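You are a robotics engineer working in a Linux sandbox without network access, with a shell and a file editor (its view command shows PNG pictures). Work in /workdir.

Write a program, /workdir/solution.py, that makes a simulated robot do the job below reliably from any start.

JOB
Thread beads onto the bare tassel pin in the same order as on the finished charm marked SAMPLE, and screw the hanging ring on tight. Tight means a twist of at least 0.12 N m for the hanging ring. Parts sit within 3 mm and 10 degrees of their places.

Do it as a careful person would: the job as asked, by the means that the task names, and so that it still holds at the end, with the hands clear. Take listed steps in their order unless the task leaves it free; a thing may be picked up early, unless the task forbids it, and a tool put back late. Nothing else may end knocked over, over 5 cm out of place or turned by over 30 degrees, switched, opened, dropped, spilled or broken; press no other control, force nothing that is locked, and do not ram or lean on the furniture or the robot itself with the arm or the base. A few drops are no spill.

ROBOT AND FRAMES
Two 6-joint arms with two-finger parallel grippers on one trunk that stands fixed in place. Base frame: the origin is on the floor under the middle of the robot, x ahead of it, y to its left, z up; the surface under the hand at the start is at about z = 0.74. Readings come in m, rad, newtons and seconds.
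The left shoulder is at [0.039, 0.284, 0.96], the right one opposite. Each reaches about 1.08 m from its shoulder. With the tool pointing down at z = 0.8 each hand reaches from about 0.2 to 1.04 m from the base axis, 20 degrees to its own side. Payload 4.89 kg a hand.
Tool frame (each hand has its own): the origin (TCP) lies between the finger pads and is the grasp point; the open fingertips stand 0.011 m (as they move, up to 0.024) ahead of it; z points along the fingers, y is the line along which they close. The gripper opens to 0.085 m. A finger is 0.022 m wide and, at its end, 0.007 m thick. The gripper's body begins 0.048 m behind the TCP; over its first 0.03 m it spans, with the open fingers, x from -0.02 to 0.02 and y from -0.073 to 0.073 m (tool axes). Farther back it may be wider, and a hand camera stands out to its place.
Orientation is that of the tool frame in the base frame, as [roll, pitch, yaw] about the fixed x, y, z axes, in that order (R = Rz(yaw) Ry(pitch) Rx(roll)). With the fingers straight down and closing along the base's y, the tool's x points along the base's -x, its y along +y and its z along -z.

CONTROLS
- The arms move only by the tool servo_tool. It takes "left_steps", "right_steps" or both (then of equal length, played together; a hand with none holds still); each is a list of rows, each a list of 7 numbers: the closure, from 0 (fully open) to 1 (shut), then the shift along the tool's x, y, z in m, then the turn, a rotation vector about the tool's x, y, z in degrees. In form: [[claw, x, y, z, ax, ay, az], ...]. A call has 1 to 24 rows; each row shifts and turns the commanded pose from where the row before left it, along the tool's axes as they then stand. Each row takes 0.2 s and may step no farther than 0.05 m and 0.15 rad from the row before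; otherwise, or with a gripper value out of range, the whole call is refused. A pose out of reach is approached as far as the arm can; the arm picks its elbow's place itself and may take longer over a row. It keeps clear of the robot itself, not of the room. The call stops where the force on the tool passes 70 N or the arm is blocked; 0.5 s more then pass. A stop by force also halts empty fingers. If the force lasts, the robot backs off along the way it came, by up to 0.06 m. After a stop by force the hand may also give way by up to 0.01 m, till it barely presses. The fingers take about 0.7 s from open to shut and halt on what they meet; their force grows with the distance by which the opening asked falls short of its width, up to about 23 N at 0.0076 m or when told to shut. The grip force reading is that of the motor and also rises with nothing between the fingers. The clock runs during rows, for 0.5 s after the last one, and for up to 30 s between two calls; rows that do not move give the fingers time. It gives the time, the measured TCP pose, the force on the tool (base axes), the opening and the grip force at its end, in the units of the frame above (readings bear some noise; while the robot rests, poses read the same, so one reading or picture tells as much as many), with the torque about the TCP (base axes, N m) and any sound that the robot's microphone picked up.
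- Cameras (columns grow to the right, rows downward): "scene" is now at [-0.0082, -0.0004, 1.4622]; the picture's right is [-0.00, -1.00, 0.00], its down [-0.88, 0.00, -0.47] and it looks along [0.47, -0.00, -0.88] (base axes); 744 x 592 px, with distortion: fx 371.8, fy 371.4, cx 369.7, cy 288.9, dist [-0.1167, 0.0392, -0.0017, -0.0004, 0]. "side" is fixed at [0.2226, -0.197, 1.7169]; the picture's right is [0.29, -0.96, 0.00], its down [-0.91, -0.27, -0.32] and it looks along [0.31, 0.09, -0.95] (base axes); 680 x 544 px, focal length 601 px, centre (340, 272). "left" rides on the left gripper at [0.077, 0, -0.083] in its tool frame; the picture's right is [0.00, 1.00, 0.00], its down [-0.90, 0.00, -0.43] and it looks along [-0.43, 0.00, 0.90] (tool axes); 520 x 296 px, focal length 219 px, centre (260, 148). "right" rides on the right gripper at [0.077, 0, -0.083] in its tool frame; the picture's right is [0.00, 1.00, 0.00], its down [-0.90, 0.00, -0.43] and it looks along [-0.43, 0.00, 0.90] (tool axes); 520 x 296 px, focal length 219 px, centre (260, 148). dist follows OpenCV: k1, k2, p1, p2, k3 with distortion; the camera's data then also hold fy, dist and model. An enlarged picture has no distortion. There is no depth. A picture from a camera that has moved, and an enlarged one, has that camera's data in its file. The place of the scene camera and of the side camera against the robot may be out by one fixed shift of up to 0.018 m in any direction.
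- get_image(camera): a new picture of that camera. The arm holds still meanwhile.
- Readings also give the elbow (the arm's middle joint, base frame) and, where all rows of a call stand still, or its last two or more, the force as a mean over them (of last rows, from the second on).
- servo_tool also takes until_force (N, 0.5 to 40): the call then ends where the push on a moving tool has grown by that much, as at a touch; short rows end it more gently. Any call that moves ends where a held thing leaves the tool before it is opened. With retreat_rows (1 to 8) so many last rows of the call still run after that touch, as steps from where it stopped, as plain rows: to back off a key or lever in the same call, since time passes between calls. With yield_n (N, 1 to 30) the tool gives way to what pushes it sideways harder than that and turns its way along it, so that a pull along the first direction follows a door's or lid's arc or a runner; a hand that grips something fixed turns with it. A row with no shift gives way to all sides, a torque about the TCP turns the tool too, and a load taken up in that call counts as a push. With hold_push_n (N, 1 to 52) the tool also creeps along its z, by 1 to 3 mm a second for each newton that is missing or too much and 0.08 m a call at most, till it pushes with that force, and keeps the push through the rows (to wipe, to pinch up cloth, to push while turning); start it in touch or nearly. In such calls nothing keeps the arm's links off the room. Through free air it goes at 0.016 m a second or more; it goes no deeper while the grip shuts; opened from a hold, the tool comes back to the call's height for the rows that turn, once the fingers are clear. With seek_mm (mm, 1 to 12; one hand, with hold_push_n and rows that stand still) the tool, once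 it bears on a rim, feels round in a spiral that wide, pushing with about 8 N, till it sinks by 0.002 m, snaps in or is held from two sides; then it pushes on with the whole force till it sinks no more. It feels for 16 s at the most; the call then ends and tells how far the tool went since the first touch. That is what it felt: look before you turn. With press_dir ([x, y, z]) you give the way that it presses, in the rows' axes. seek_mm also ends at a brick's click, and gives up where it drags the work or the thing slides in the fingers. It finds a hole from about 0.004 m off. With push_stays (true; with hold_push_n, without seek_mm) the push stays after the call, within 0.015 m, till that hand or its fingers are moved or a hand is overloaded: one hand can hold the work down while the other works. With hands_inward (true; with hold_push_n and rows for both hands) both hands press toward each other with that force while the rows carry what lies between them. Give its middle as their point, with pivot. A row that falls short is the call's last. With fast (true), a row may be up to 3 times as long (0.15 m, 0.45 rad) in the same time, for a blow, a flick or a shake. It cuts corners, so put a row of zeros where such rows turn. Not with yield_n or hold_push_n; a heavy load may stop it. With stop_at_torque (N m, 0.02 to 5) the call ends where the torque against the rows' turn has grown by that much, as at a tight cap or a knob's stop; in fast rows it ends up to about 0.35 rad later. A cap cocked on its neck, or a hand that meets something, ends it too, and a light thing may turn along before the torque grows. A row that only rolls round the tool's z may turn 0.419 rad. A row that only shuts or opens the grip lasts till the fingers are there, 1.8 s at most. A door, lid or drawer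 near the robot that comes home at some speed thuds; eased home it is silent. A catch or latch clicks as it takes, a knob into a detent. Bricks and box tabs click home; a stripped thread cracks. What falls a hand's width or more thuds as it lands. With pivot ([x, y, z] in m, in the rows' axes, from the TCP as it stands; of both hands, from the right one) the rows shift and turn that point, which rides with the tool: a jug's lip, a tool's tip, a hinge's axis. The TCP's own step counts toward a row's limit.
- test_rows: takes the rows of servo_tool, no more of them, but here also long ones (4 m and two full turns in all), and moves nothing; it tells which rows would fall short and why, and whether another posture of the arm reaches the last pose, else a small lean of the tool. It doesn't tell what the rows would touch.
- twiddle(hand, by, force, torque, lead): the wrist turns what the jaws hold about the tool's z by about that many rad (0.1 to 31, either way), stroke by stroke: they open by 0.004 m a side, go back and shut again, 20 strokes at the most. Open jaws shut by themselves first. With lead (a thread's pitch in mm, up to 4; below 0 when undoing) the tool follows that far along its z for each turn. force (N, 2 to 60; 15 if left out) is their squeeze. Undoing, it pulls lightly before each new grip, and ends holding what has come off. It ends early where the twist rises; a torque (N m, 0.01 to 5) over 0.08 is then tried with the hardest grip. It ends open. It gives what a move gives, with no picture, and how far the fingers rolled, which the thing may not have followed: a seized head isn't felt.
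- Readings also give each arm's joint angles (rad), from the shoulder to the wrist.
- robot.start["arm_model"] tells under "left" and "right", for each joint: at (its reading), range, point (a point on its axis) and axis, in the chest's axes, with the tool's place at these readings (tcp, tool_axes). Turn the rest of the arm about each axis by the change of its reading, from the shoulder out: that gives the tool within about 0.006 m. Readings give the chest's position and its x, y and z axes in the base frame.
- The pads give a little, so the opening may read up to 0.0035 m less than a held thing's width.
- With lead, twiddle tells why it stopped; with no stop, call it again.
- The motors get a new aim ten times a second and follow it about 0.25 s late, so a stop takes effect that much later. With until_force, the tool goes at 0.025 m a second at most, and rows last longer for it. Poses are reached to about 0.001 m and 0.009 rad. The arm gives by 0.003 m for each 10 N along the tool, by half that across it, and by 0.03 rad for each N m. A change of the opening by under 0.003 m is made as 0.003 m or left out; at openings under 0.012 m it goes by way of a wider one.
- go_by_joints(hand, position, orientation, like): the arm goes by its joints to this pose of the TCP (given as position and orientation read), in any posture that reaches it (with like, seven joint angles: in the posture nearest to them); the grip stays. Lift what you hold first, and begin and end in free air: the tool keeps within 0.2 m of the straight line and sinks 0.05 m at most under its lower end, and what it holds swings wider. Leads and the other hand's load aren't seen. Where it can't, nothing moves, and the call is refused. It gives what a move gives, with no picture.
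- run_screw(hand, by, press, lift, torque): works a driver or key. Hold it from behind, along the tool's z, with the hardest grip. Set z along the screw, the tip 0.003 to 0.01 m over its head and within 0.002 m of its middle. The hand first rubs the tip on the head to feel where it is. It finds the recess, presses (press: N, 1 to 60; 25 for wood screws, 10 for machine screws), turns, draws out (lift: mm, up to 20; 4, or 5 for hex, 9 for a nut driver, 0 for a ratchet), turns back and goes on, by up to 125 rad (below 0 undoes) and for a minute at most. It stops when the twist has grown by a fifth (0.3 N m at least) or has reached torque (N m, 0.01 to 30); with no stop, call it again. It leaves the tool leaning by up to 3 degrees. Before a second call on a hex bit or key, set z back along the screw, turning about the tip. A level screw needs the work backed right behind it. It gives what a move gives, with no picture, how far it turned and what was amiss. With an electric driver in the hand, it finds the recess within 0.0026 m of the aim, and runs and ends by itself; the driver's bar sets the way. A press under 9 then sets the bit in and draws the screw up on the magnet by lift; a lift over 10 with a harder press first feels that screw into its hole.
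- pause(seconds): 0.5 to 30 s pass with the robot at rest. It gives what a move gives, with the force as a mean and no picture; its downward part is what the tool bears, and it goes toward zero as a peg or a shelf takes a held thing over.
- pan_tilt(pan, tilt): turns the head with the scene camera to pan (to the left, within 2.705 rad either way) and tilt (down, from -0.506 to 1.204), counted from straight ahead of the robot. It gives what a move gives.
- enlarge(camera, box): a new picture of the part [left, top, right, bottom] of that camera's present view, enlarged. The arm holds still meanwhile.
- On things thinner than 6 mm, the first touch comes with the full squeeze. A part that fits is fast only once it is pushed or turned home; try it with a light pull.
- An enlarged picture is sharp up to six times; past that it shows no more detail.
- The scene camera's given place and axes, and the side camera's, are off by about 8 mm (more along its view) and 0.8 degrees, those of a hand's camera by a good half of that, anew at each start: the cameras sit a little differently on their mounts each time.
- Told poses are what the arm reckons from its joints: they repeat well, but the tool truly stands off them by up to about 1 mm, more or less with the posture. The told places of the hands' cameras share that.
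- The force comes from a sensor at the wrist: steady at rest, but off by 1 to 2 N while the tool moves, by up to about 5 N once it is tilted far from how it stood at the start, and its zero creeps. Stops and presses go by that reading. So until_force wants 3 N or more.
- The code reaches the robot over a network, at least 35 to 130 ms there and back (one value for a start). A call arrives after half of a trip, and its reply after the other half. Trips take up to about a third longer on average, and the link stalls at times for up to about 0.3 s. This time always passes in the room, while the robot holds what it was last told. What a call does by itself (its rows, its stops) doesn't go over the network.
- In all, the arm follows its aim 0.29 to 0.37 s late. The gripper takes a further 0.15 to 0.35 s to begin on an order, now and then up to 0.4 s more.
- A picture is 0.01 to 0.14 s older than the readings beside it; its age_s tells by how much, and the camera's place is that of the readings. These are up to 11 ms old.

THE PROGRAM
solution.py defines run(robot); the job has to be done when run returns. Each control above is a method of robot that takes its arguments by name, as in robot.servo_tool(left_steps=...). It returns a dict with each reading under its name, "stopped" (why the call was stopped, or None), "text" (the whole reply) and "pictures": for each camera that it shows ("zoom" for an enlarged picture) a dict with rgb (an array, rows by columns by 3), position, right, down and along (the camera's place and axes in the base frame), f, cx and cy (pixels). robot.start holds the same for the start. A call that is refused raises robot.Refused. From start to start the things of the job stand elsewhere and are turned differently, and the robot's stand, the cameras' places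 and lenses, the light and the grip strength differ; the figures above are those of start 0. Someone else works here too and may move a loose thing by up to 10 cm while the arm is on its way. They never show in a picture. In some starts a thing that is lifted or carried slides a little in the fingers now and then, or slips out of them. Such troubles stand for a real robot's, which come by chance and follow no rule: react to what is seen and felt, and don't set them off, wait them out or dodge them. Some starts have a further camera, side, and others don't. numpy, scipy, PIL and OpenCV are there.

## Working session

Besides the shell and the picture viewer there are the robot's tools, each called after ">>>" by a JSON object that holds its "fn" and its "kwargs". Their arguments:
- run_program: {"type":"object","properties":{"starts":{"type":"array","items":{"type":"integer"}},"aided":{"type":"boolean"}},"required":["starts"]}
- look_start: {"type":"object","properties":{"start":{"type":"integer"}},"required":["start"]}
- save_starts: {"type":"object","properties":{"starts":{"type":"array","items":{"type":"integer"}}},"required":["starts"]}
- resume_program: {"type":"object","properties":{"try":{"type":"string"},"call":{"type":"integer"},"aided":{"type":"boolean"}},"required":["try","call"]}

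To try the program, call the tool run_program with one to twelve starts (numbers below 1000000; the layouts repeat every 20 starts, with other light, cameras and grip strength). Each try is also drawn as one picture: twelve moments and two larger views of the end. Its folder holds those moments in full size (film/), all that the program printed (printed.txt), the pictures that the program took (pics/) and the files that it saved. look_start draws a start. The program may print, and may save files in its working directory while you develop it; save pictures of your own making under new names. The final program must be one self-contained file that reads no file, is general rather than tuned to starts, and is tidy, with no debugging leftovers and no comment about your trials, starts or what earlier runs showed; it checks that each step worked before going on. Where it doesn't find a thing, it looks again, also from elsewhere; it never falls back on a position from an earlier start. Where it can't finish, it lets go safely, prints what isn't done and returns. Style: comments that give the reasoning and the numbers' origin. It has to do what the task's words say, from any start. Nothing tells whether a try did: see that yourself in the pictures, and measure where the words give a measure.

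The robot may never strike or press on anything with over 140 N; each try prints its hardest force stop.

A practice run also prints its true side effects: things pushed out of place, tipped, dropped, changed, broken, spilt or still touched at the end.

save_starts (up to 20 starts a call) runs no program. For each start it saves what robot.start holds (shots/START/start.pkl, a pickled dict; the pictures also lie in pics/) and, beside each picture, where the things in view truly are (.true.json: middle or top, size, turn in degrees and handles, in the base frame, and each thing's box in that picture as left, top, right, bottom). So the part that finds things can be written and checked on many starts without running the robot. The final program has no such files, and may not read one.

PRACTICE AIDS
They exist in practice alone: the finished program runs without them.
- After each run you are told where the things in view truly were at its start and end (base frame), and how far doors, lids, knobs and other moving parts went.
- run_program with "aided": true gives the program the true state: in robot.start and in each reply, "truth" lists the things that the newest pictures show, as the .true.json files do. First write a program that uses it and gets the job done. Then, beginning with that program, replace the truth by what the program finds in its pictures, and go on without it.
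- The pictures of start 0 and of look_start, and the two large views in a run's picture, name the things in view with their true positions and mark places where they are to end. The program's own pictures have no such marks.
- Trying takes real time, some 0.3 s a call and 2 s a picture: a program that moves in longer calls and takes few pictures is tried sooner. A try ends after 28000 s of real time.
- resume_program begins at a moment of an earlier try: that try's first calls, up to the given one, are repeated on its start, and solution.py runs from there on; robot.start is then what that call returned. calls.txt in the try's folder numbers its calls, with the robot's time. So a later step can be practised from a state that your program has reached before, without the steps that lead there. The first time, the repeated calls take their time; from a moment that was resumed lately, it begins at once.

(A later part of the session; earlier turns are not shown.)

```bash
cd /workdir && sed -n 420,900p solution.py
```

```text
# ---------------------------------------------------------------- the arms

# The hand camera as stated: its eye, and its axes right, down and along, in the tool frame.
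CAMERA = np.array([0.077, 0, -0.083]), turn(-25.5 * DEG * Y) @ turn(90 * DEG * Z)
# The fingers fill the lower part of its picture, so it is aimed by a ray 13.5 degrees higher.
GAZE = turn(-12 * DEG * Y) @ Z


def fingertip(gap):
    """How far the fingertips stand ahead of the TCP. The fingers swing on 57.5 mm links,
    which gives the stated 11 mm when open and 24 mm when shut."""
    return np.sqrt(0.0575 ** 2 - (gap / 2 - 0.0057) ** 2) - 0.033


def balls(rods):
    """Balls that fill rods, each given as (end, end, radius) in mm."""
    filled = []
    for a, b, radius in rods:
        count = 1 + int(np.ceil(length(np.subtract(b, a)) / max(1.2 * radius, 4)))
        filled.append((np.linspace(a, b, count) * MM, np.full(count, radius * MM)))
    return join(*filled)


def hand_shape(gap):
    """The gripper with its camera as balls in the tool frame. The sizes are the stated ones,
    filled out from pictures of one hand taken by the other."""
    inner, tip = gap / 2 / MM, fingertip(gap) / MM
    finger = [((-11, y, tip), (11, y, tip), 0) for y in (inner, inner + 7.5)]
    finger += [((x, inner + 4, tip - 4), (x, inner + 4, tip - 36), 4) for x in (-7, 7)]
    finger += [((0, inner + 8, tip - 15), (0, inner + 8, tip - 35), 7),
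               ((0, inner + 22, tip - 46), (0, 58, -68), 13)]
    finger += [((x, inner + 14, tip - 50), (x, 22, -55), 7) for x in (-13, 13)]
    body = [((x, -32, -58), (x, 32, -58), 10) for x in (-10, 10)]
    body += [((0, -24, -82), (0, 24, -82), 24), ((0, 0, -118), (0, 0, -160), 42),
             ((-43, 0, -102), (-43, 0, -102), 28),      # the box behind the palm
             ((82, 0, -100), (45, 0, -118), 22)]        # the camera and its bracket
    points, radii = balls(finger)
    body = [(a, b, radius + 4) for a, b, radius in body]    # the body is known less well
    return join((points, radii), (points * (1, -1, 1), radii), balls(body))


def leanings():
    """Orientations of a tool that points down or leans by up to 60 degrees, turned every way."""
    around = np.arange(0, 360, 30) * DEG
    tilt, yaw, spin = grid(np.arange(0, 61, 12) * DEG, around, around)
    R = turn(tilt[:, None] * heading(yaw)) @ turn((spin + tilt)[:, None] * Z) @ turn(np.pi * Y)
    return R[(tilt > 0) | (yaw == 0)]


class Arm:
    """One arm: its kinematics, its way through the room, and its moves.

    A posture is (swing, lift, elbow, pitch, bend, roll): the six joints, except that the
    pitch of the wrist is counted from the level and the bend from the arm's plane."""

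    # Link lengths and offsets, from arm_model.
    UPPER, FORE, SIDE, WRIST, TOOL = 0.425, 0.392, 0.134, 0.100, 0.242
    # Joint ranges, narrowed to keep off the stretched and the folded elbow and the flat wrist.
    LOW = np.array([-2.0, -1.2, 0.22, -1.2, -1.15, -3.0])
    HIGH = np.array([2.0, 1.9, 2.62, 1.65, 1.15, 3.0])

    def __init__(self, robot, name):
        self.robot, self.name = robot, name
        self.inward = 1 if name == "right" else -1
        self.shoulder = np.array([0.06, -0.42 * self.inward, 0.96])
        self.opening = OPEN     # what the fingers were last told
        self.held = None        # the thing between them, in the tool frame
        self.grip = None        # how that thing was taken
        self.mount = CAMERA     # the camera's eye and axes in the tool frame
        self.note(robot.start)

    def note(self, reply):
        self.p = np.array(reply[self.name + "_position"])
        self.R = Rotation.from_euler("xyz", reply[self.name + "_orientation"]).as_matrix()
        self.gap = reply[self.name + "_finger_gap"]
        self.torque = np.array(reply[self.name + "_torque"])

    @property
    def pose(self):
        return self.p, self.R

    def posture(self, p, R):
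        """Inverse kinematics, with the elbow up. NaN where the pose is out of reach."""
        x, z = R[..., 0], R[..., 2]
        centre = p - self.TOOL * z - self.shoulder
        with np.errstate(invalid="ignore"):
            yaw = bearing(centre) - self.inward * np.arcsin(self.SIDE / length(centre[..., :2]))
            out, side = heading(yaw), heading(yaw + np.pi / 2)
            ahead = unit(np.cross(z, side))
            wrist = centre - self.WRIST * ahead
            far, high = dot(wrist, out), wrist[..., 2]
            elbow = np.arccos((far ** 2 + high ** 2 - self.UPPER ** 2 - self.FORE ** 2)
                              / (2 * self.UPPER * self.FORE))
            lift = np.arctan2(far, high) - np.arctan2(self.FORE * np.sin(elbow),
                                                      self.UPPER + self.FORE * np.cos(elbow))
            return np.stack([yaw, lift, elbow, np.arctan2(ahead[..., 2], dot(ahead, out)),
                             np.arcsin(dot(z, side)),
                             np.arctan2(dot(np.cross(x, ahead), z), -dot(x, ahead))], -1)

    def skeleton(self, q):
        """Forward kinematics: the TCP's pose, and the links as rods (end, end, radius)."""
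        out, side = heading(q[..., 0]), heading(q[..., 0] + np.pi / 2)
        lift, elbow, pitch, bend, roll = (q[..., i, None] for i in range(1, 6))
        joint = self.shoulder + self.UPPER * (np.sin(lift) * out + np.cos(lift) * Z)
        wrist = joint + self.FORE * (np.sin(lift + elbow) * out + np.cos(lift + elbow) * Z)
        ahead = np.cos(pitch) * out + np.sin(pitch) * Z
        z = np.cos(bend) * np.cross(side, ahead) + np.sin(bend) * side
        x = np.sin(roll) * np.cross(ahead, z) - np.cos(roll) * ahead
        offset = self.inward * self.SIDE * side
        centre = wrist + offset + self.WRIST * ahead
        # The radii are measured ones, rounded up. The forearm ends in a bulky motor housing.
        links = [(self.shoulder + offset, joint + offset, 0.07), (joint + offset, joint, 0.07),
                 (joint, wrist, 0.045), (wrist, wrist, 0.07), (wrist, wrist + offset, 0.043),
                 (wrist + offset, centre, 0.043), (centre - 0.02 * z, centre + 0.07 * z, 0.045)]
        return centre + self.TOOL * z, np.stack([x, np.cross(z, x), z], -1), links

    def blocks(self, q=None):
        """This arm as an obstacle to the other: in a posture, or else as it stands."""
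        p, R, links = self.skeleton(self.posture(*self.pose) if q is None else q)
        return [Block.rod(*link) for link in links] + [
            Block(p, R, (-0.06, -0.075, -0.17), (0.095, 0.075, 0.025))]

    def room(self, blocks, p, R, gap=None, load=None, spare=0.04):
        """For each pose, the least distance of the arm, the hand and a load from the blocks. It is
        -1 where the arm folds too near to itself, or has less than spare rad left in a joint."""
        q = self.posture(p, R)
        able = ((q > self.LOW + spare) & (q < self.HIGH - spare)).all(-1)
        room = np.full(able.shape, -1.0)
        if not able.any():
            return room
        p, R, links = self.skeleton(q[able])
        points, radii = hand_shape(self.gap if gap is None else gap)
        if load:
            points, radii = join((points, radii), load.balls())
        hand = p[:, None] + points @ R.swapaxes(1, 2)
        share = np.linspace(0, 1, 13)[:, None]
        limbs = np.concatenate([a[:, None] + share * (b - a)[:, None] for a, b, _ in links], 1)
        thick = np.repeat([radius for _, _, radius in links], len(share))
        least = (nearest(blocks, np.concatenate([hand, limbs], 1)) - np.r_[radii, thick]).min(1)
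        # The controller stops the hand about 3 cm short of the arm's own long links.
        bulk, own = radii > 0.015, slice(0, 3 * len(share))
        fold = length(hand[:, bulk, None] - limbs[:, None, own]) - radii[bulk, None] - thick[own]
        room[able] = np.where(fold.min((1, 2)) > 0.032 + spare / 10, least, -1)
        return room

    def travel(self, p, R):
        """How far the joints have to turn from here to each pose; the small ones count less."""
        change = self.posture(p, R) - self.posture(*self.pose)
        return length(change * (1, 1, 1, 0.5, 0.5, 0.3))

    def raised(self, p, R, height):
        """The pose lifted to a height, and drawn toward the shoulder if reach demands it."""
        inward = unit((self.shoulder - p) * (1, 1, 0))
        for pull in np.arange(0, 0.3, 0.02):
            top = np.array([p[0], p[1], max(p[2], height)]) + pull * inward
            if self.posture(top, R)[2] > self.LOW[2] + 0.02:
                break
        return top, R

    def paths(self, goal):
        """Ways to a pose: up, across by the joints and down, first ever higher, then with the
        three big joints bowed out to either side."""
        bows = np.stack(grid(*[(0, -0.4, 0.4)] * 3, *[[0]] * 3), -1)
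        for bow in bows[np.argsort(length(bows), kind="stable")]:
            for height in (0, DESK + 0.35) if bow.any() else (0, *DESK + np.arange(0.1, 0.66, 0.05)):
                up, down = self.raised(*self.pose, height), self.raised(*goal, height)
                a, b = self.posture(*up), self.posture(*down)
                if not np.isnan(a + b).any():
                    share = np.linspace(0, 1, 2 + int((length(b - a) + 2 * length(bow)) / 0.015))[:, None]
                    across = self.skeleton(a + share * (b - a) + np.sin(np.pi * share) * bow)[:2]
                    yield join(line(self.pose, up), across, line(down, goal))

    def route(self, blocks, goal):
        """The first path to a pose that keeps MARGIN off everything, except close to ends that are
        themselves tighter. Failing that, the roomiest serves if it keeps 1 cm; else there is None."""
        room = partial(self.room, blocks, load=self.held, spare=0)
        ends = np.clip(room(*map(np.array, zip(self.pose, goal))), -0.02, MARGIN)
        best, least = None, np.inf
        for p, R in self.paths(goal) if ends[1] > 0 else ():
            free, need = room(p, R), (ends - 2 * MM + 0.15 * length((p[:, None] - p[[0, -1]])[..., :2])).min(1)
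            lack = (np.minimum(need, MARGIN) - free).max()
            if lack < 0:
                return p, R
            if lack < least and free.min() > min(need.min(), 0.01):
                best, least = (p, R), lack
        return best

    @staticmethod
    def waypoints(path, step, spin):
        """A path thinned to evenly spaced poses at most about step and spin apart."""
        p, R = path
        effort = np.maximum(length(np.diff(p, axis=0)) / step, angle(R[:-1].swapaxes(1, 2) @ R[1:]) / spin)
        total = np.r_[0, np.cumsum(effort + 1e-9)]
        marks = np.linspace(0, total[-1], 1 + int(np.ceil(total[-1])))[1:]
        places = np.stack([np.interp(marks, total, axis) for axis in p.T], 1)
        return list(zip(places, Slerp(total, Rotation.from_matrix(R))(marks).as_matrix()))

    def rows(self, poses):
        """The rows that lead from the present pose through these."""
        rows = []
        for (p, R), (q, S) in zip([self.pose] + poses, poses):
            spin = Rotation.from_matrix(R.T @ S).as_rotvec(degrees=True)
            rows.append(np.r_[1 - self.opening / OPEN, (q - p) @ R, spin].tolist())
        return rows

    def able(self, path):
        """The robot's own word on whether the arm can follow a path."""
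        p, R = path
        keep = np.linspace(0, len(p) - 1, 21).round().astype(int)[1:]
        reply = self.robot.test_rows(**{self.name + "_steps": self.rows(list(zip(p[keep], R[keep])))})
        return self.name + " hand would fall short" not in reply

    def play(self, rows, **options):
        """Run rows. Tells whether a touch or a twist that was asked for ended them."""
        reply = self.robot.servo_tool(**{self.name + "_steps": rows}, **options)
        self.note(reply)
        why = reply["stopped"] or ""
        if why and "asked" not in why:
            raise Trouble(f"the {self.name} arm was stopped: {why}")
        return bool(why)

    def follow(self, path, step=0.04, spin=0.13, **options):
        """Go along a path, step and spin a row. Tells whether a touch ended the move."""
        poses = self.waypoints(path, step, spin)
        for first in range(0, len(poses), 24):
            part = poses[first:first + 24]
            if self.play(self.rows(part), **options):
                return True
            if length(self.p - part[-1][0]) > 0.006:
                raise Trouble(f"the {self.name} arm fell short")
        return False

    def straight(self, p, R=None, **options):
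        return self.follow(line(self.pose, (p, self.R if R is None else R)), **options)

    def fingers(self, opening):
        """Open or shut, and wait until the fingers are there."""
        if abs(self.gap - opening) > 1.5 * MM:
            self.opening = opening
            self.play(self.rows([self.pose]))

    def view(self, point, zoom):
        """A new picture, enlarged round a point."""
        eye, axes = self.p + self.R @ self.mount[0], self.R @ self.mount[1]
        told = self.robot.start["pictures"][self.name]
        whole = np.array(told["rgb"].shape[1::-1])
        size = np.floor(whole / zoom)
        corner = np.clip(View(told, eye, axes).project(point) - size / 2, 0, whole - size).round()
        reply = self.robot.enlarge(camera=self.name, box=np.r_[corner, corner + size].astype(int).tolist())
        return View(reply["pictures"]["zoom"], eye, axes)

    def close_up(self, point):
        """A picture that spans about 7 cm from top to bottom at a point."""
        return self.view(point, np.clip(length(self.p + self.R @ self.mount[0] - point) / 0.05, 1, 6))

    def sees(self, points):
        """Whether points in the tool frame are in the camera's field, clear of the hand and its load."""
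        inner, tip = self.gap / 2, fingertip(self.gap)
        parts = [((-0.02, -0.075, -0.1), (0.02, 0.075, -0.02))]
        parts += [((-0.011, y, -0.02), (0.011, y + 0.015, tip)) for y in (inner, -inner - 0.015)]
        blocks = [Block(np.zeros(3), np.eye(3), *part) for part in parts] + (self.held.blocks() if self.held else [])
        view = View(self.robot.start["pictures"][self.name], *self.mount)
        return view.inside(view.project(points), 10) & in_sight(blocks, view.eye, points)

    def calibrate(self):
        """Find how the camera truly sits, from where it sees the open finger pads. The stated
        mount is off by several mm, more than a bead's hole allows. Tells whether that worked."""
        def views(zoom, *aims):
            return [self.view(self.p + self.R @ aim, zoom).within(self.p, self.R) for aim in aims]

        self.mount, t, R = CAMERA, np.zeros(3), np.eye(3)
        pads = [(0.011, side * OPEN / 2, 0) for side in (-1, 1)]
        for seen, step, spans in ((views(1, np.zeros(3)), 1.5, (12, 12, 21)), (views(2.5, *pads), 0.4, (2, 2, 4))):
            t = search(seen, pad_outline, t, R, lattice(step * MM, *(CAMERA[1] * spans * MM).T))
            t, R, score = fit(seen, pad_outline, t, R, [0.01] * 6, (3, 2, 2, 1.5))
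        if score > 0.65:    # the pads are near and sharp, so most of their edges must show
            self.mount = R.T @ (CAMERA[0] - t), R.T @ CAMERA[1]
        return score > 0.65

    def vantages(self, blocks, target, distance, toward):
        """Poses that aim the camera at a point from a distance. The cost grows with the way there
        and with the angle to the direction toward. Gives (cost, arm, pose, eye) for each."""
        R = leanings() @ swing(GAZE, Z)
        eye = target - distance * R @ GAZE
        p = eye - R @ self.mount[0]
        good = self.room(blocks, p, R, load=self.held) > MARGIN
        cost = 3 * length(R @ GAZE + unit(toward)) + self.travel(p, R)
        return [(cost[i], self, (p[i], R[i]), eye[i]) for i in np.flatnonzero(good)]


# ---------------------------------------------------------------- the workplace

# A stand's boxes in mm, from its middle on the desk with x toward the back wall: base, top
# plate and the tassel's red head. These are fitted to close pictures.
STAND = np.array([[(-31.5, -44.5, 0), (31.5, 44.5, 12)], [(-19, -40, 88), (19, 40, 105)],
                  [(-11, -11, 105), (11, 11, 111.5)]]) * MM
TABS = np.array([(-12, -67, 0), (12, 67, 1.5)]) * MM    # the brass strip that screws it down
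SCREWS = np.array([(-4, -61, 0), (4, 61, 4)]) * MM      # the heads of its screws
POSTS = np.array([(-10, -36, 0), (10, 36, 88)]) * MM    # two posts with the tassel between
LABEL = np.array([(-56, -42, 0), (-31, 42, 28)]) * MM   # the card SAMPLE
BOARD = np.array([(-95, -95, 0), (95, 95, 6)]) * MM     # the grey bead board
PLATE, FOOT, TIP = 0.106, 0.1115, 0.237                 # heights of the top plate and the bare pin's ends

# The room round the pin's stand, in m and in its frame, measured in the scene pictures:
# back wall, right wall, window sill, window frame, the stationery, and the poster.
ROOM = np.array([[(0.26, -2, 0.045), (1, 2, 2)], [(-2, -1, 0.045), (1, -0.52, 2)],
                 [(0.205, 0.05, 0.14), (1, 2, 0.2)], [(0.225, 0.07, 0.2), (1, 2, 2)],
                 [(-0.24, 0.335, 0), (1, 2, 0.05)], [(0.1, 0.48, 0), (1, 2, 0.32)]])
FREE = np.array([(-0.24, -0.52), (0.26, 0.335)])        # the desk's free top, where things lie

DESK_TOP = Block(DESK * Z, np.eye(3), (-3, -3, -1), (3, 3, 0))
# The robot's own platform and the pole of its head.
TRUNK = [Block(np.zeros(3), np.eye(3), (-0.14, -0.57, 0), (0.17, 0.57, 0.80), 0.01),
         Block.rod(np.array([-0.04, 0, 0.8]), np.array([-0.04, 0, 1.5]), 0.09)]


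def stand_blocks(t, R):
    return [Block(t, R, low, high, 1 * MM) for low, high in (*STAND, POSTS)]


# ---------------------------------------------------------------- finding things in pictures

# How far a fit may move what stands flat on the desk: shifts in m, turns in rad.
LEVEL = (0.01, 0.01, 1e-5, 1e-5, 1e-5, 0.1)
# Log ratios red/green and blue/green, as measured in pictures.
TASSEL, GREY = (0.8, -0.15), (0.0, 0.0)


def hunt(views, probes, places, yaws, count):
    """The count most likely poses of a fixture, by colour alone. Each probe is a shade, a
    point of the fixture, and +1 if the shade belongs there or -1 if it doesn't."""
    turns = turn(yaws[:, None] * Z)
    score = np.zeros((len(yaws), len(places)))
    for view in views:
        colour = tint(cv2.blur(view.rgb, (3, 3)))[..., :2]
        likeness = {shade: cv2.blur(np.exp(-np.square(length(colour - np.float32(shade)) / 0.25)), (5, 5))
                    for shade, _, _ in probes}
        shown = view.inside(view.project(places), -40)
        for shade, point, sign in probes if shown.any() else ():
            uv = view.project(places[shown] + (turns @ point)[:, None])
            score[:, shown] += sign * pick(likeness[shade], uv) * view.inside(uv)
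    poses = []
    for _ in range(count):
        yaw, place = np.unravel_index(score.argmax(), score.shape)
        poses.append((places[place], turns[yaw]))
        score[:, length(places - places[place]) < 0.03] = -np.inf
    return poses


def settle(view, outline, t, R, within, yaw=9):
    """Fit what stands flat on the desk, from a guess so many m and degrees off."""
    shifts = lattice(2.5 * length(t - view.eye) / view.f, within * X, within * Y)
    turns = turn(np.outer(np.arange(-yaw, yaw + 1, 3) * DEG, Z)) @ R
    guesses = [(search([view], outline, t, S, shifts), S) for S in turns]
    t, R = max(guesses, key=lambda pose: match([view], outline, *pose))
    return fit([view], outline, t, R, LEVEL, (3, 2, 2, 1.5))


def pad_outline(_eye):
    """The open finger pads in the tool frame: the light strip along the side that faces the
    camera, and the rim of the gripping face. Sizes in mm, fitted to close pictures."""
    edges = [[(x, y, -7), (x, y, -36)] for x, y in ((11, 0.3), (11, 1.9), (11, 7), (-11, 0.3))]
    edges += [[(11, 2.7, z), (11, 6.2, z)] for z in (-2.6, -37)] * 4    # short, so they count more
    edges += [[(-6, 0.3, 0.7), (6, 0.3, 0.7)], [(-9, 0.3, -37), (9, 0.3, -37)]]
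    edges = np.array(edges) * MM + (0, OPEN / 2, fingertip(OPEN))
    return segments(np.r_[edges, edges * (1, -1, 1)], 1 * MM)


def stand_outline(eye):
    """The edges of a stand and its two tabs that its own boxes don't hide."""
    edges = [edge for low, high in STAND for edge in box_edges(low, high, eye)]
    (_, _, _), (x, y, z) = TABS
    for side in (-1, 1):
        corners = np.array([(x, STAND[0, 1, 1], z), (x, y, z), (-x, y, z), (-x, STAND[0, 1, 1], z)]) * (1, side, 1)
        edges += list(zip(corners, corners[1:]))
    points, tangents = segments(edges, 4 * MM)
    probes = points[:, None] + unit(eye - points)[:, None] * np.arange(0.003, 0.16, 0.006)[:, None]
    hidden = nearest([Block(np.zeros(3), np.eye(3), low, high) for low, high in STAND], probes).min(1) == 0
    return points[~hidden], tangents[~hidden]


def board_outline(_eye):
    corners = BOARD[1] * [(1, 1, 1), (1, -1, 1), (-1, -1, 1), (-1, 1, 1), (1, 1, 1)]
    return segments(list(zip(corners, corners[1:])), 8 * MM)


# A stand shows the red tassel along its middle, and no red round that.
STAND_PROBES = [(TASSEL, height * Z + shift, -0.25 if shift.any() else 1)
                for height in (0.03, 0.045, 0.06, 0.075, FOOT) for shift in 0.022 * np.array([0 * X, X, -X, Y, -Y])]
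# The board is grey just inside each edge and not outside.
BOARD_PROBES = [(GREY, turn(side * DEG * Z) @ (BOARD[1, 0] - 0.008 * sign, along, 0), sign)
                for side in range(0, 360, 90) for along in (-0.07, 0.07) for sign in (-1, 1)]


def spots(view):
    """Places on the desk where something bead-sized differs from its surroundings, the clearest
    first. Asking that it differ in ten of twelve directions rules out the wood's grain and the
    board's edges and corners. The threshold lets through the faintest bead, a black disc in glare."""
    cell = 2 * MM
    x, y = np.meshgrid(np.arange(0.1, 1.25, cell), np.arange(-0.9, 0.9, cell))
    places = np.dstack([x, y, np.full_like(x, DESK + 0.01)])
    shown = view.inside(view.project(places), 0)
    left, top, wide, high = cv2.boundingRect(shown.astype(np.uint8))
    if min(wide, high) < 10:
        return []
    places, shown = (array[top:top + high, left:left + wide] for array in (places, shown))
    colour = cv2.medianBlur(pick(tint(cv2.blur(view.rgb, (2, 2))), view.project(places)), 5)
    cells = np.dstack(np.meshgrid(range(wide), range(high)))
    around = 0.023 / cell * heading(np.arange(12) * 30 * DEG)[:, :2]
    contrast = np.sort([length(colour - pick(colour, cells + step)) for step in around], 0)[2]
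    contrast = cv2.GaussianBlur(cv2.erode(contrast * shown, np.ones((3, 3))), (0, 0), 2)
    peak = (contrast > 0.07) & (contrast == cv2.dilate(contrast, np.ones((13, 13))))
    return places[peak][np.argsort(-contrast[peak])]


def ground_light(view):
    return np.median(tint(view.rgb[::4, ::4])[..., 2])


def off_colour(view, thing):
    """How unlike its kind a thing looks, away from its hole. Glare bleaches lit faces and the desk tints
    shaded ones, so the hue is that of its darkest or its middle third, and the lightness lies between."""
    rim = silhouette(thing.kind.cloud, (view.eye - thing.t) @ thing.R, 32)[0] @ thing.R.T
    points = thing.t + np.multiply.outer(np.arange(0.5, 0.97, 0.02), rim).reshape(-1, 3)
    pixels = tint(pick(view.rgb, view.project(points)))
    tints = np.array([np.median(third, 0) for third in np.array_split(pixels[np.argsort(pixels[:, 2])], 3)[:2]])
    tints[:, 2] = tints[:, 2].mean() - ground_light(view)
    return thing.kind.unlike(tints).min()


def evidence(view, outline, t, R):
    """Clear edges count for a pose and missing ones against it. A mean would favour poses
    that show little but their silhouette."""
    return (view.agreement(*view.trace(outline, t, R)[1:]) - 0.3).sum()


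def resting_turns(kind):
    """The orientations in which a thing may rest, in groups. A bead stands, lies, or leans on the
    board's edge. The ring stands, or lies on its cap's rim and its loop, rolled less or more."""
    def turned(tilt, rolls, step, end):
        yaw, roll = grid(np.arange(0, end, step) * DEG, np.multiply(rolls, DEG))
        return turn(yaw[:, None] * Z) @ turn(tilt * DEG * Y) @ turn(roll[:, None] * Z)

    if kind is RING:
        return turned(0, [0], 15, 180), turned(104, (78, 102), 6, 360), turned(98, (60, 120), 6, 360)
    return turned(0, [0], 1, 1), turned(90, [0], 15, 180), turned(20, [0], 45, 360)


def faced(view, kind, t):
    """The orientation that lays a bead's face on the clearest edges. A round bead may rest any
    way up, and its silhouette tells little of that."""
    tilt, yaw = grid(np.arange(0, 70, 3) * DEG, np.arange(0, 360, 3) * DEG)
    R = swing(Z, unit(view.eye - t)) @ turn(tilt[:, None] * heading(yaw))
    points, tangents = (part @ R.swapaxes(1, 2) for part in kind.rims(1))
    return R[view.agreement(*view.draw(t + points, tangents)).sum(1).argmax()]


def locate(view, kind, place, floor):
    """The best pose for a thing of this kind that covers a place."""
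    def worth(pose):
        return evidence(view, kind.outline, *pose[:2]) + 3 * (pose[1][2, 2] > 0.9999)   # most stand upright

    def resting(R, sight):
        """The place of a thing at rest that is seen in line with a point."""
        on_edge = 0.9 < abs(R[2, 2]) < 0.99 and not kind.round and floor < DESK + 0.01
        height = (DESK if on_edge else floor) - (kind.cloud @ R.T)[:, 2].min()
        middle = Thing(kind, np.zeros(3), R).middle
        return view.at_height(view.project(sight), height + middle[2]) - middle

    def guess(R):
        along, step = heading(bearing(R[:, 2])), 3 * length(place - view.eye) / view.f
        far = kind.width / 2 + 4 * MM * (kind is RING)
        shifts = lattice(step, far * along, kind.width / 2 * np.cross(Z, along))
        return search([view], kind.outline, resting(R, place), R, shifts), R

    def refined(t, R):
        tilt = 1e-3 if R[2, 2] > 0.9999 else 0.1
        return fit([view], kind.outline, t, R, (0.003, 0.003, 0.0005, tilt, tilt, 0.2), (5, 3, 2, 1.5, 1.5))
```

```bash
cd /workdir && sed -n 900,1400p solution.py
```

```text
    fits = [refined(*pose) for turns in resting_turns(kind) for pose in sorted(map(guess, turns), key=worth)[-2:]]
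    if kind.round:
        t = max(fits, key=worth)[0]
        R = faced(view, kind, t)
        fits.append(refined(resting(R, t), R))
    return Thing(kind, *max(fits, key=worth)[:2])


def identify(view, place, floor, kinds=(*KINDS, RING)):
    """The thing near a place in a close picture, or None. Its edges speak for a kind, and a wrong
    colour or place against it. Some 80 outline points make a clear bead worth about 40, while
    chance edges in the wood's grain add up to a tenth of that."""
    patch = tint(pick(view.rgb, view.project(place + lattice(2 * MM, 0.01 * X, 0.01 * Y))))
    best, most = None, 6
    for kind in kinds:
        patch[:, 2] = kind.colour[2]
        if np.percentile(kind.unlike(patch), 10) < 1.8:     # enough of its hue to be worth a fit
            thing = locate(view, kind, place, floor)
            aside = length(np.cross(thing.middle - place, unit(place - view.eye)))
            worth = evidence(view, kind.outline, thing.t, thing.R) - 10 * off_colour(view, thing) - 0.6 * aside / MM
            if worth > most:
                best, most = thing, worth
    return best


def find_held(view, held, gap, way):
    """Where a thing sits between the pads, and its match; all in the tool frame. The pads centre
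    it, but it may have turned about the line of closing or its own axis, and slid along them. One
    picture tells too little of the distance, so it has to be told which way it can have slid."""
    def outline(eye):
        points, tangents = held.kind.outline(eye)
        keep = np.abs(points @ held.R[1]) < gap / 2 - 0.8 * MM     # the pads hide its sides
        return points[keep], tangents[keep]

    def worth(guess):
        """Most of the time nothing has moved."""
        return (evidence(view, outline, *guess[:2]) - 0.3 * length(guess[0] - t) / MM
                - 0.1 * angle(R.T @ guess[1]) / DEG)

    way = unit(way * (1, 0, 1))
    frame = np.stack([np.cross(Y, way), Y, way], 1)
    view, t, R = view.within(np.zeros(3), frame), held.t * (1, 0, 1) @ frame, frame.T @ held.R
    shifts = lattice(0.4 * MM, 0.4 * MM * Y, 10 * MM * Z)
    pitch, roll = grid(range(-48, 49, 4), range(-90, 90, 15) if held.kind is RING else [0])
    guesses = [(search([view], outline, t, S, shifts), S)
               for S in turn(np.outer(pitch, DEG * Y)) @ R @ turn(np.outer(roll, DEG * Z))]
    fits = [fit([view], outline, *guess, (1e-5, 0.0005, 0.002, 0.05, 0.05, 0.05), (3, 2, 1.5, 1.5))
            for guess in sorted(guesses, key=worth)[-3:] + [(t, R)]]
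    t, R, score = max(fits, key=worth)
    return Thing(held.kind, frame @ t, frame @ R), score


def rod_outline(low, high, eye):
    """Both sides of the 3 mm pin, between two heights counted from its tip."""
    side = 1.5 * MM * unit(np.cross(Z, eye))
    return segments([(sign * side + low * Z, sign * side + high * Z) for sign in (-1, 1)], 0.6 * MM)


def pin_outline(bare, eye):
    """The top of the pin: so much bare rod, which ends in a cone 3 mm long."""
    cone = np.vstack([circle(0.6 * MM, 0, 16)[0], circle(1.5 * MM, -3 * MM, 16)[0]])
    points, tangents = silhouette(cone, eye, 24)
    keep = points[:, :2] @ unit(eye[:2]) < 0.3 * MM     # the near side lies against the rod
    return join((points[keep], tangents[keep]), rod_outline(-min(bare, 0.012), -3 * MM, eye))


def find_tip(view, guess, bare, within):
    """The pin's tip near a guess, and its match. Its height is known, its lean is not. Brass on
    wood makes a faint cone, so it also counts that the rod's sides go no farther."""
    outline, upright = partial(pin_outline, bare), np.eye(3)
    shifts = lattice(1.5 * length(guess - view.eye) / view.f, within * X, within * Y)
    beyond = matches([view], partial(rod_outline, 0, 0.007), guess, upright, shifts)
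    worth = matches([view], outline, guess, upright, shifts) - 0.7 * np.maximum(beyond, 0)
    t = guess + shifts[np.argmax(worth - 0.25 * (length(shifts) / within) ** 2)]
    t, _, score = fit([view], outline, t, upright, (0.0005, 0.0005, 1e-5, 0.02, 0.02, 1e-5), (2, 1.5, 1.5))
    return t, score


def flank_outline(kind, eye):
    """The lower part of a bead's silhouette, which the bead above it leaves free."""
    points, tangents = silhouette(kind.cloud, eye, 64)
    keep = points[:, 2] < 0.3 * kind.height
    return points[keep], tangents[keep]


def read_stack(view, foot):
    """The beads on a pin from the bottom up, in a picture from the side. Each is the kind whose
    flanks and colour fit best on top of those before it. The ring or the bare pin ends it; where
    nothing fits, the picture is no good and the answer is None."""
    stack, light = [], ground_light(view) - 0.1     # flanks get a fifth less light than tops
    facing = bearing(view.eye - foot)
    shifts = lattice(0.4 * MM, 2 * MM * heading(facing + np.pi / 2), 2 * MM * Z)
    front = heading(facing + np.arange(-50, 51, 10) * DEG)
    while foot[2] < DESK + TIP - 0.012:    # the last 8 mm are for the ring
        options = []
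        for kind in KINDS:
            outline = partial(flank_outline, kind)
            t = search([view], outline, foot + kind.height / 2 * Z, np.eye(3), shifts)
            skin = t + 0.48 * kind.width * front + np.outer((-0.2, 0, 0.2), kind.height * Z)[:, None]
            colour = np.median(tint(pick(view.rgb, view.project(skin))), (0, 1)) - light * Z
            options.append((match([view], outline, t, np.eye(3)) - 0.2 * kind.unlike(colour), kind, t))
        worth, kind, t = max(options, key=lambda option: option[0])
        bare = matches([view], partial(rod_outline, 0.002, 0.009), foot, np.eye(3), shifts).max()
        if max(worth, bare) < 0.2:
            return None
        if bare > worth:
            break
        stack.append(kind)
        # The height is reckoned from the beads' sizes, so that errors don't add up.
        foot = np.r_[t[:2], foot[2] + kind.height]
    return stack


# ---------------------------------------------------------------- looking round

class Scene:
    """What is known of the workplace, and the looks and free moves that find it out."""

    PARK = np.array([0, -0.45, 1.35, 0.2, 0, 0])    # a posture high up and drawn back, facing the desk

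    def __init__(self, robot):
        self.arms = [Arm(robot, name) for name in ("left", "right")]
        self.ground = [DESK_TOP]    # what things lie on, which the fingertips may come close to
        self.walls = list(TRUNK)
        self.stands, self.tabs = [], []
        self.charms = []            # what stands on them: the sample, then the pin with its beads
        self.things = []            # loose beads and the ring
        self.lost = None            # where one of them last went missing; at first, the pin
        self.pin = self.sample = self.board = None      # poses
        self.cells = self.unseen = None                 # places on the free desk; which are to search

    @property
    def fixtures(self):
        return self.walls + self.stands + self.charms

    def obstacles(self, but=None):
        """Everything that stands on the ground."""
        return self.fixtures + [block for thing in self.things if thing is not but for block in thing.blocks()]

    def around(self, thing):
        """The obstacles round a thing, and its ground. To a thing on a stand, that stand is ground."""
        low = [block for block in self.stands if block.centre[2] + block.half[2] < self.floor(thing.t)]
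        return [block for block in self.obstacles(but=thing) if block not in low], self.ground + low

    def floor(self, place):
        """The height of what lies under a place: a stand's top plate, the board or the desk."""
        if place[2] > DESK + PLATE:
            return DESK + PLATE
        on_board = self.board and (np.abs((place - self.board[0]) @ self.board[1])[:2] < BOARD[1, :2]).all()
        return DESK + (BOARD[1, 2] if on_board else 0)

    def other(self, arm):
        return self.arms[arm is self.arms[0]]

    def move(self, arm, pose):
        """Take an arm to a pose through free air. Tells whether there was a way."""
        path = arm.route(self.ground + self.obstacles() + self.other(arm).blocks(), pose)
        if path is None or not arm.able(path):
            return False
        arm.follow(path)
        return True

    def parked(self, arm):
        return length(arm.p - arm.skeleton(self.PARK)[0]) < 0.01

    def park(self, arm, change=0):
        if np.any(change) or not self.parked(arm):
            if not self.move(arm, arm.skeleton(self.PARK + change)[:2]):
                raise Trouble(f"the {arm.name} arm has no clear way back")

    def go(self, arm, pose):
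        """The same as move, after the other arm has made room."""
        self.park(self.other(arm))
        return self.move(arm, pose)

    def look(self, target, distance, toward):
        """Bring a hand's camera to see a point, and give that arm; None if neither can."""
        blocks = self.ground + self.obstacles()
        options = [option for arm in self.arms
                   for option in arm.vantages(blocks + self.other(arm).blocks(self.PARK), target, distance, toward)]
        options.sort(key=lambda option: option[0] + 0.5 * self.parked(option[1]))
        clear = (option for option in options if in_sight(self.stands + self.charms, option[3], target))
        return next((arm for _, arm, pose, _ in islice(clear, 12) if self.go(arm, pose)), None)

    def explore(self):
        """Calibrate the cameras and find the stands from high up, where nothing is in the way.
        What fails is tried again with the arms swung and the hands tipped."""
        views, stands = [], []
        for swung, tipped in ((0, 0), (0, 0.4), (0.4, 0.3), (-0.4, 0.3), (0, -0.3)):
            for arm in self.arms:
                self.park(arm, np.array([swung, 0, 0, tipped, 0, 0]))
            for arm in self.arms:
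                if arm.mount is not CAMERA or arm.calibrate():
                    halves = CAMERA[0] + GAZE + np.outer((-0.58, 0.58), Y)
                    views += [arm.view(arm.p + arm.R @ half, 2) for half in halves]
            if len(stands) < 2:
                self.add_stands(views, stands)
            if len(stands) == 2 and all(arm.mount is not CAMERA for arm in self.arms):
                self.set_stands(*(pose for _, pose in sorted(stands, key=lambda stand: stand[0])))
                return views
        raise Trouble("the stands were not found, or a camera could not be calibrated")

    def add_stands(self, views, stands):
        """Follow up red tassels by close-ups, till there are two stands: (card's lightness, pose)."""
        x, y = grid(np.arange(0.25, 1.15, 0.004), np.arange(-0.8, 0.8, 0.004))
        for t, R in hunt(views, STAND_PROBES, np.c_[x, y, np.full_like(x, DESK)], np.zeros(1), 8):
            for arm in self.arms:
                if len(stands) == 2 or any(length(t - pose[0]) < 0.08 for _, pose in stands):
                    break
                view = arm.view(t + 0.06 * Z, 6)
                place, S, score = settle(view, stand_outline, t, R, 0.02, 90)
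                if score > 0.42:    # brown on brown, only about half of a stand's edges show
                    S = S if dot(S[:, 0], place) > 0 else S @ turn(np.pi * Z)
                    card = place + (LABEL.mean(0) * (1, 1, 0.7) + lattice(2 * MM, 0.008 * X, 0.035 * Y)) @ S.T
                    light = np.percentile(tint(pick(view.rgb, view.project(card)))[:, 2], 80)
                    stands.append((light - ground_light(view), (place, S)))

    def set_stands(self, pin, sample):
        """Note the stands, and with them the room. The sample's is the one with the white card."""
        self.pin, self.sample, self.lost = pin, sample, pin[0]
        self.walls = TRUNK + [Block(*pin, low, high, 5 * MM) for low, high in ROOM]
        self.stands = stand_blocks(*pin) + stand_blocks(*sample) + [Block(*sample, *LABEL)]
        self.charms = [Block.rod(sample[0] + FOOT * Z, sample[0] + 0.255 * Z, 0.014),
                       Block.rod(pin[0] + FOOT * Z, pin[0] + TIP * Z, 2 * MM)]
        self.tabs = [Block(*pose, *box, 1 * MM) for pose in (pin, sample) for box in (TABS, SCREWS)]
        # A bead may roll up to a wall, so the fingertips may come as close to its foot as to the desk.
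        self.ground = [DESK_TOP] + self.tabs + [Block(*pin, low - Z, high) for low, high in ROOM[:2]]
        x, y = grid(*(np.arange(low + 0.012, high - 0.012, 0.01) for low, high in FREE.T))
        cells = pin[0] + np.c_[x, y, np.full_like(x, 0.01)] @ pin[1].T
        self.cells = cells[self.open_ground(cells)]
        self.unseen = np.ones(len(self.cells), bool)

    def open_ground(self, places):
        """Whether a loose thing could lie at these places."""
        flat = ((places - self.pin[0]) @ self.pin[1])[..., :2]
        inside = ((flat > FREE[0] + 0.005) & (flat < FREE[1] - 0.005)).all(-1)
        return inside & (nearest(self.stands + self.tabs, places - 0.008 * Z) > 0.004)

    def fronts(self, stand):
        """Look at what is on a stand, from the front and then from either side: the arm each time."""
        for side in (0, -0.7, 0.7, -1.5, 1.5):
            arm = self.look(stand[0] + stand[1] @ (-0.03, 0, 0.18), 0.3, stand[1] @ (-1, side, 0.7))
            if arm:
                yield arm

    def refit(self, arm, stand):
        """A stand's pose as an arm sees it from close by, or None."""
        t, R, score = settle(arm.view(stand[0] + 0.06 * Z, 2.5), stand_outline, *stand, 0.01)
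        return (t, R) if score > 0.35 else None

    def find_board(self, views):
        """Find the bead board, since what lies on it stands higher and its edge is in the way."""
        while True:
            t, R = hunt(views, BOARD_PROBES, self.cells[::2] - 0.01 * Z, np.arange(0, 90, 6) * DEG, 1)[0]
            arm = self.look(t, 0.42, Z)
            if arm:
                t, R, score = settle(arm.view(t, 1.8), board_outline, t, R, 0.02)
                if score > 0.55:
                    self.board = t, R
                    self.ground.append(Block(t, R, *BOARD + [(-MM, -MM, 0), (MM, MM, 0)]))
                    self.forget()
                    self.scan(arm, t, 1.8)
                    return
            if not self.unseen.any():
                return
            views = views + self.search(Z)

    def scan(self, arm, target, zoom):
        """Bring the list of loose things up to date from a picture, with a close-up of each change."""
        view = arm.view(target, zoom)

        def shows(places):
            """Seen from more than 45 degrees aside, a bead no longer makes a compact spot."""
            return (view.inside(view.project(places), 12) & (unit(view.eye - places)[..., 2] > 0.7)
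                    & in_sight(self.fixtures, view.eye, places) & arm.sees((places - arm.p) @ arm.R))

        def spot(thing):
            return view.at_height(view.project(thing.middle), DESK + 0.01)

        places = [place for place in spots(view) if self.open_ground(place) and shows(place)]
        for thing in list(self.things):
            if shows(thing.middle) and all(length(place - spot(thing)) > 0.012 for place in places):
                self.examine(arm, thing.middle)
        for place in places:
            if all(length(place - spot(thing)) > 0.016 for thing in self.things):
                self.examine(arm, place)
        self.unseen &= ~shows(self.cells)
        return view

    def examine(self, arm, place):
        """Note what a close-up shows at a place, and give it. A thing found well off that place
        is believed only if it is found again."""
        for _ in range(2):
            self.remove(place)
            view = arm.close_up(place)
            thing = identify(view, place, self.floor(place))
            if thing is None or length(view.project(thing.middle) - view.project(place)) < 30:  # 7 mm
                break
            place = thing.middle
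        if thing:
            self.remove(thing.middle)
            self.things.append(thing)
        return thing

    def remove(self, place):
        self.things = [thing for thing in self.things if length((thing.middle - place)[:2]) > 0.012]

    def doubt(self, place):
        """Something went missing near a place, so the search starts over from there."""
        self.lost, self.unseen[:] = place * (1, 1, 0) + DESK * Z, True

    def forget(self):
        """Look at everything afresh."""
        self.things = []
        self.doubt(self.lost)

    def revisit(self, place):
        """Look again, from above, at a place and what is round it."""
        self.doubt(place)
        arm = self.look(place, 0.3, Z)
        if arm:
            self.scan(arm, place, 2)
            self.examine(arm, place)

    def search(self, toward):
        """Scan the part of the desk with the most unseen ground, the more so near a loss."""
        cells = self.cells[self.unseen]
        some = cells[::1 + len(cells) // 300]
        gain = (length(some[:, None] - cells) < 0.14).sum(1) / (1 + (length(some - self.lost) / 0.15) ** 2)
        target = some[gain.argmax()]
        self.unseen &= length(self.cells - target) > 0.03
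        arm = self.look(target, 0.42, toward)
        return [self.scan(arm, target, 2)] if arm else []

    def search_plate(self, stand, side, toward):
        """Look at one end of a stand's top plate, where something that slipped may have landed."""
        t, R = stand
        end = t + R @ (0, side * 0.03, PLATE + 0.01)
        arm = self.look(end, 0.25, toward + 0.6 * side * R[:, 1])
        for along in (0, -0.012, 0.012) if arm else ():
            if self.examine(arm, end + along * R[:, 0]):
                break

    def find(self, kind):
        """The things of a kind. If none is known, the desk and the stands are searched from above,
        and then all over again from other sides."""
        def known():
            return [thing for thing in self.things if thing.kind is kind]

        for toward in np.array([Z, Z - X / 2, Z - Y / 2, Z + Y / 2]) @ self.pin[1].T:
            while self.unseen.any() and not known():
                self.search(toward)
            for stand, side in product((self.pin, self.sample), (-1, 1)):
                if not known():
                    self.search_plate(stand, side, toward)
            if known():
                return known()
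            self.forget()
        raise Hopeless(f"no {kind.name} was found")


# ---------------------------------------------------------------- choosing a grip

APPROACH = 0.045    # the fingers stop this far before a thing for a last look
TOUCH = 4           # N that count as a touch; the moving sensor is off by up to 2 N


@dataclass(eq=False)
class Grip:
    """A way to take a thing."""
    thing: Thing
    arm: Arm
    p: np.ndarray
    R: np.ndarray
    way: np.ndarray     # the direction from which the hand comes
    widths: tuple       # the least and the most that the thing may measure between the pads
    opening: float      # of the fingers before that
    hold: float         # how far inside the pads' edges they meet it
    cost: float
    detour: bool = False    # it is no good for the pin, but will do to move the thing

    def before(self, distance=APPROACH):
        return self.p + distance * self.way, self.R

    def like(self, other):
        return (self.arm is other.arm and length(self.before()[0] - other.before()[0]) < 0.018
                and angle(self.R.T @ other.R) < 22 * DEG)


def pinches(thing):
    """Where fingers that close level can take a thing: a point, the least and the most width there,
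    the best yaw of the line of closing, and by how many degrees that may be off."""
    kind, (_, flat, axis) = thing.kind, thing.R.T
    width, height, along, across = kind.width, kind.height, bearing(axis), bearing(axis) + np.pi / 2
    if thing.fallen:    # where the loop joins the cap, or by the cap's foot
        return [(thing.t + 8.5 * MM * axis, (width, kind.SPAN), across, 5),
                (thing.t - 3 * MM * axis, (width, width), across, 5)]
    if kind is RING:    # by the cap, with the loop's flat along the pads
        return [(thing.t, (width, width), bearing(flat), 15)]
    if abs(axis[2]) > 0.9:
        return [(thing.t, (width, width), across, 90 if abs(axis[2]) > 0.99 else 15)]
    sizes = width, height, np.hypot(height, kind.face)  # a round bead can be taken askew, too
    return [(thing.t, (width, width), across, 5),
            (thing.t, (min(sizes), max(sizes)), along, 75) if kind.round else (thing.t, (height, height), along, 5)]


def placings(point, width, opening, yaw, pitch, ground):
    """Tool poses for closing on a point, and how far that lies inside the pads' edges.

    The tool may lean about the line of closing. It goes as deep as the ground lets it, which
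    for a leaning tool and a flat bead leaves just the pads' lower corner."""
    y = heading(yaw)
    z = turn(pitch[:, None] * y) @ -Z
    R = np.stack([np.cross(y, z), y, z], -1)
    aside, depth = grid(np.array([0, -3, 3, -6, 6, -8, 8]) * MM, np.array([8, 6, 4.9, 4.2, 3.4, 3, 2.5, 2]) * MM)
    p = point - np.c_[aside, 0 * aside, fingertip(width) - depth] @ R.swapaxes(1, 2)
    out = np.array([width, opening, opening + 15 * MM]) / 2
    tips = np.stack(grid(np.linspace(-0.011, 0.011, 9), np.r_[out, -out], [fingertip(width)]), -1) @ R.swapaxes(1, 2)
    clear = np.stack([nearest(ground, p[:, [i]] + tips).min(1) for i in range(len(depth))], 1) > 0.9 * MM
    hold = clear * (np.minimum(depth, 0.011 - np.abs(aside)) - 0.01 * np.abs(aside))
    best, some = hold.argmax(1), clear.any(1)
    return p[np.arange(len(p)), best][some], R[some], hold.max(1)[some]


def grips(scene, arm, thing, step, spread):
    """The grips that an arm can make on a thing, every step degrees, with the fingers opened by
    spread more than its width. The hand comes along its fingers, or from straight above if that
    leaves more room.

    Each term of their cost is about 1 where it starts to matter: little room, a lean, a slight
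    hold, a camera that would see the thing at a flat angle and so misjudge where it is over the pin
    (or on the desk, if it is the fallen ring), and a long way."""
    (obstacles, ground), up = scene.around(thing), Z if thing.fallen else thing.R[:, 2]
    for point, (least, width), best, slack in pinches(thing):
        off, pitch = grid(np.arange(0, 360, step), np.arange(-60, 61, step * 2 / 3) * DEG)
        keep = np.abs((off + 90) % 180 - 90) <= slack
        p, R, hold = placings(point, width, width + spread, best + off[keep] * DEG, pitch[keep], ground)
        along, above = (np.min([arm.room(obstacles, p + distance * way, R, width + spread)
                                for distance in np.linspace(0, APPROACH, 4)], 0) for way in (-R[..., 2], Z))
        upward = (along < 0.012) & (above > along)
        room, way = np.where(upward, above, along), np.where(upward[:, None], Z, -R[..., 2])
        able = (room > 2 * MM) & (arm.room(ground, p, R, width) > 0.5 * MM)
        lean = np.arccos(np.clip(-R[:, 2, 2], -1, 1))
        sight = np.arccos(np.abs(unit(p + R @ CAMERA[0] - thing.t) @ up))
        cost = (np.maximum(0.012 - room, 0) / 0.004 + lean / (20 * DEG) + np.maximum(0.004 - hold, 0) / 0.002
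                + np.maximum(sight - 55 * DEG, 0) / (10 * DEG) + 0.4 * arm.travel(p, R) + 0.4 * scene.parked(arm))
        for i in np.flatnonzero(able):
            yield Grip(thing, arm, p[i], R[i], way[i], (least, width), width + spread, hold[i], cost[i])


def pushes(scene, arm, thing):
    """The ways in which an arm's shut fingers can slide a thing by 5 cm over free ground, as
    (cost, arm, pose, shift). The room that the thing gains counts against their cost."""
    (obstacles, ground), floor, R = scene.around(thing), scene.floor(thing.t), leanings()
    edges = [block for block in ground if block.centre[2] > floor]
    points, radii = thing.balls()
    tips = np.stack(grid((-0.011, 0.011), (-0.0075, 0.0075), [fingertip(0)]), -1) @ R.swapaxes(1, 2)
    for way in heading(np.arange(0, 360, 15) * DEG):
        shift = 0.05 * way
        free = (nearest(obstacles + edges, points + np.linspace(0, shift, 6)[:, None]) - radii).min(1)
        if free.min() < min(free[0], 0) - 2 * MM or not scene.open_ground(thing.middle + shift):
            continue
        # The tips start 4 mm behind the thing, and low, or they may ride up on it. Where need be, they
        # go to one side or high enough to clear the board.
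        behind = ((thing.middle - points) @ way + radii).max() + 4 * MM + ((tips - tips.mean(1)[:, None]) @ way).max(1)
        for aside, high in np.array([(0, 2.5), (-6, 2.5), (6, 2.5), (0, 7), (-6, 7), (6, 7)]) * MM:
            p = thing.middle - tips.mean(1) - behind[:, None] * way + aside * np.cross(Z, way)
            p[:, 2] = floor + high - tips[..., 2].min(1)
            room = np.min([arm.room(obstacles, p + step, R, 0) for step in (APPROACH * Z, 0, shift / 2, shift)], 0)
            able = (room > 2 * MM) & (np.min([arm.room(ground, p + step, R, 0) for step in (0, shift)], 0) > 0)
            cost = (np.maximum(0.012 - room, 0) / 0.004 + 4 * length(R[..., 2] + Z) + (abs(aside) + high) / 0.003
                    - min(free[-1], 0.05) / 0.01)
            yield from ((cost[i], arm, (p[i], R[i]), shift) for i in np.flatnonzero(able))
            if able.any():
                break


def in_hand(thing, p, R):
    """A thing in the frame of a tool pose. A bead may go on either way up, so the end that
    faces the camera is called its top."""
    t, S = (thing.t - p) @ R, R.T @ thing.R
    if thing.kind is not RING and dot(S[:, 2], CAMERA[0] - t) < 0:
        S = S @ turn(np.pi * X)
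    return Thing(thing.kind, t, S)


def all_round(R):
    """An orientation turned about the vertical, clockwise in steps of 15 degrees."""
    return turn(np.outer(np.arange(0, 360, 15) * DEG, -Z)) @ R


def uprights(held, tilt=0):
    """The tool orientations that hold a thing upright, or tilted so that the hand leans less."""
    up = turn(tilt * unit(np.cross(Z, held.R[:, 2]))) @ held.R[:, 2]
    return all_round(turn(np.pi * Y) @ swing(up, -Z))


def overhang(held, R, gap):
    """How far the fingertips reach below a held thing, in a tool orientation."""
    corners = np.array([(x, 0, fingertip(gap)) for x in (-0.011, 0.011)])
```

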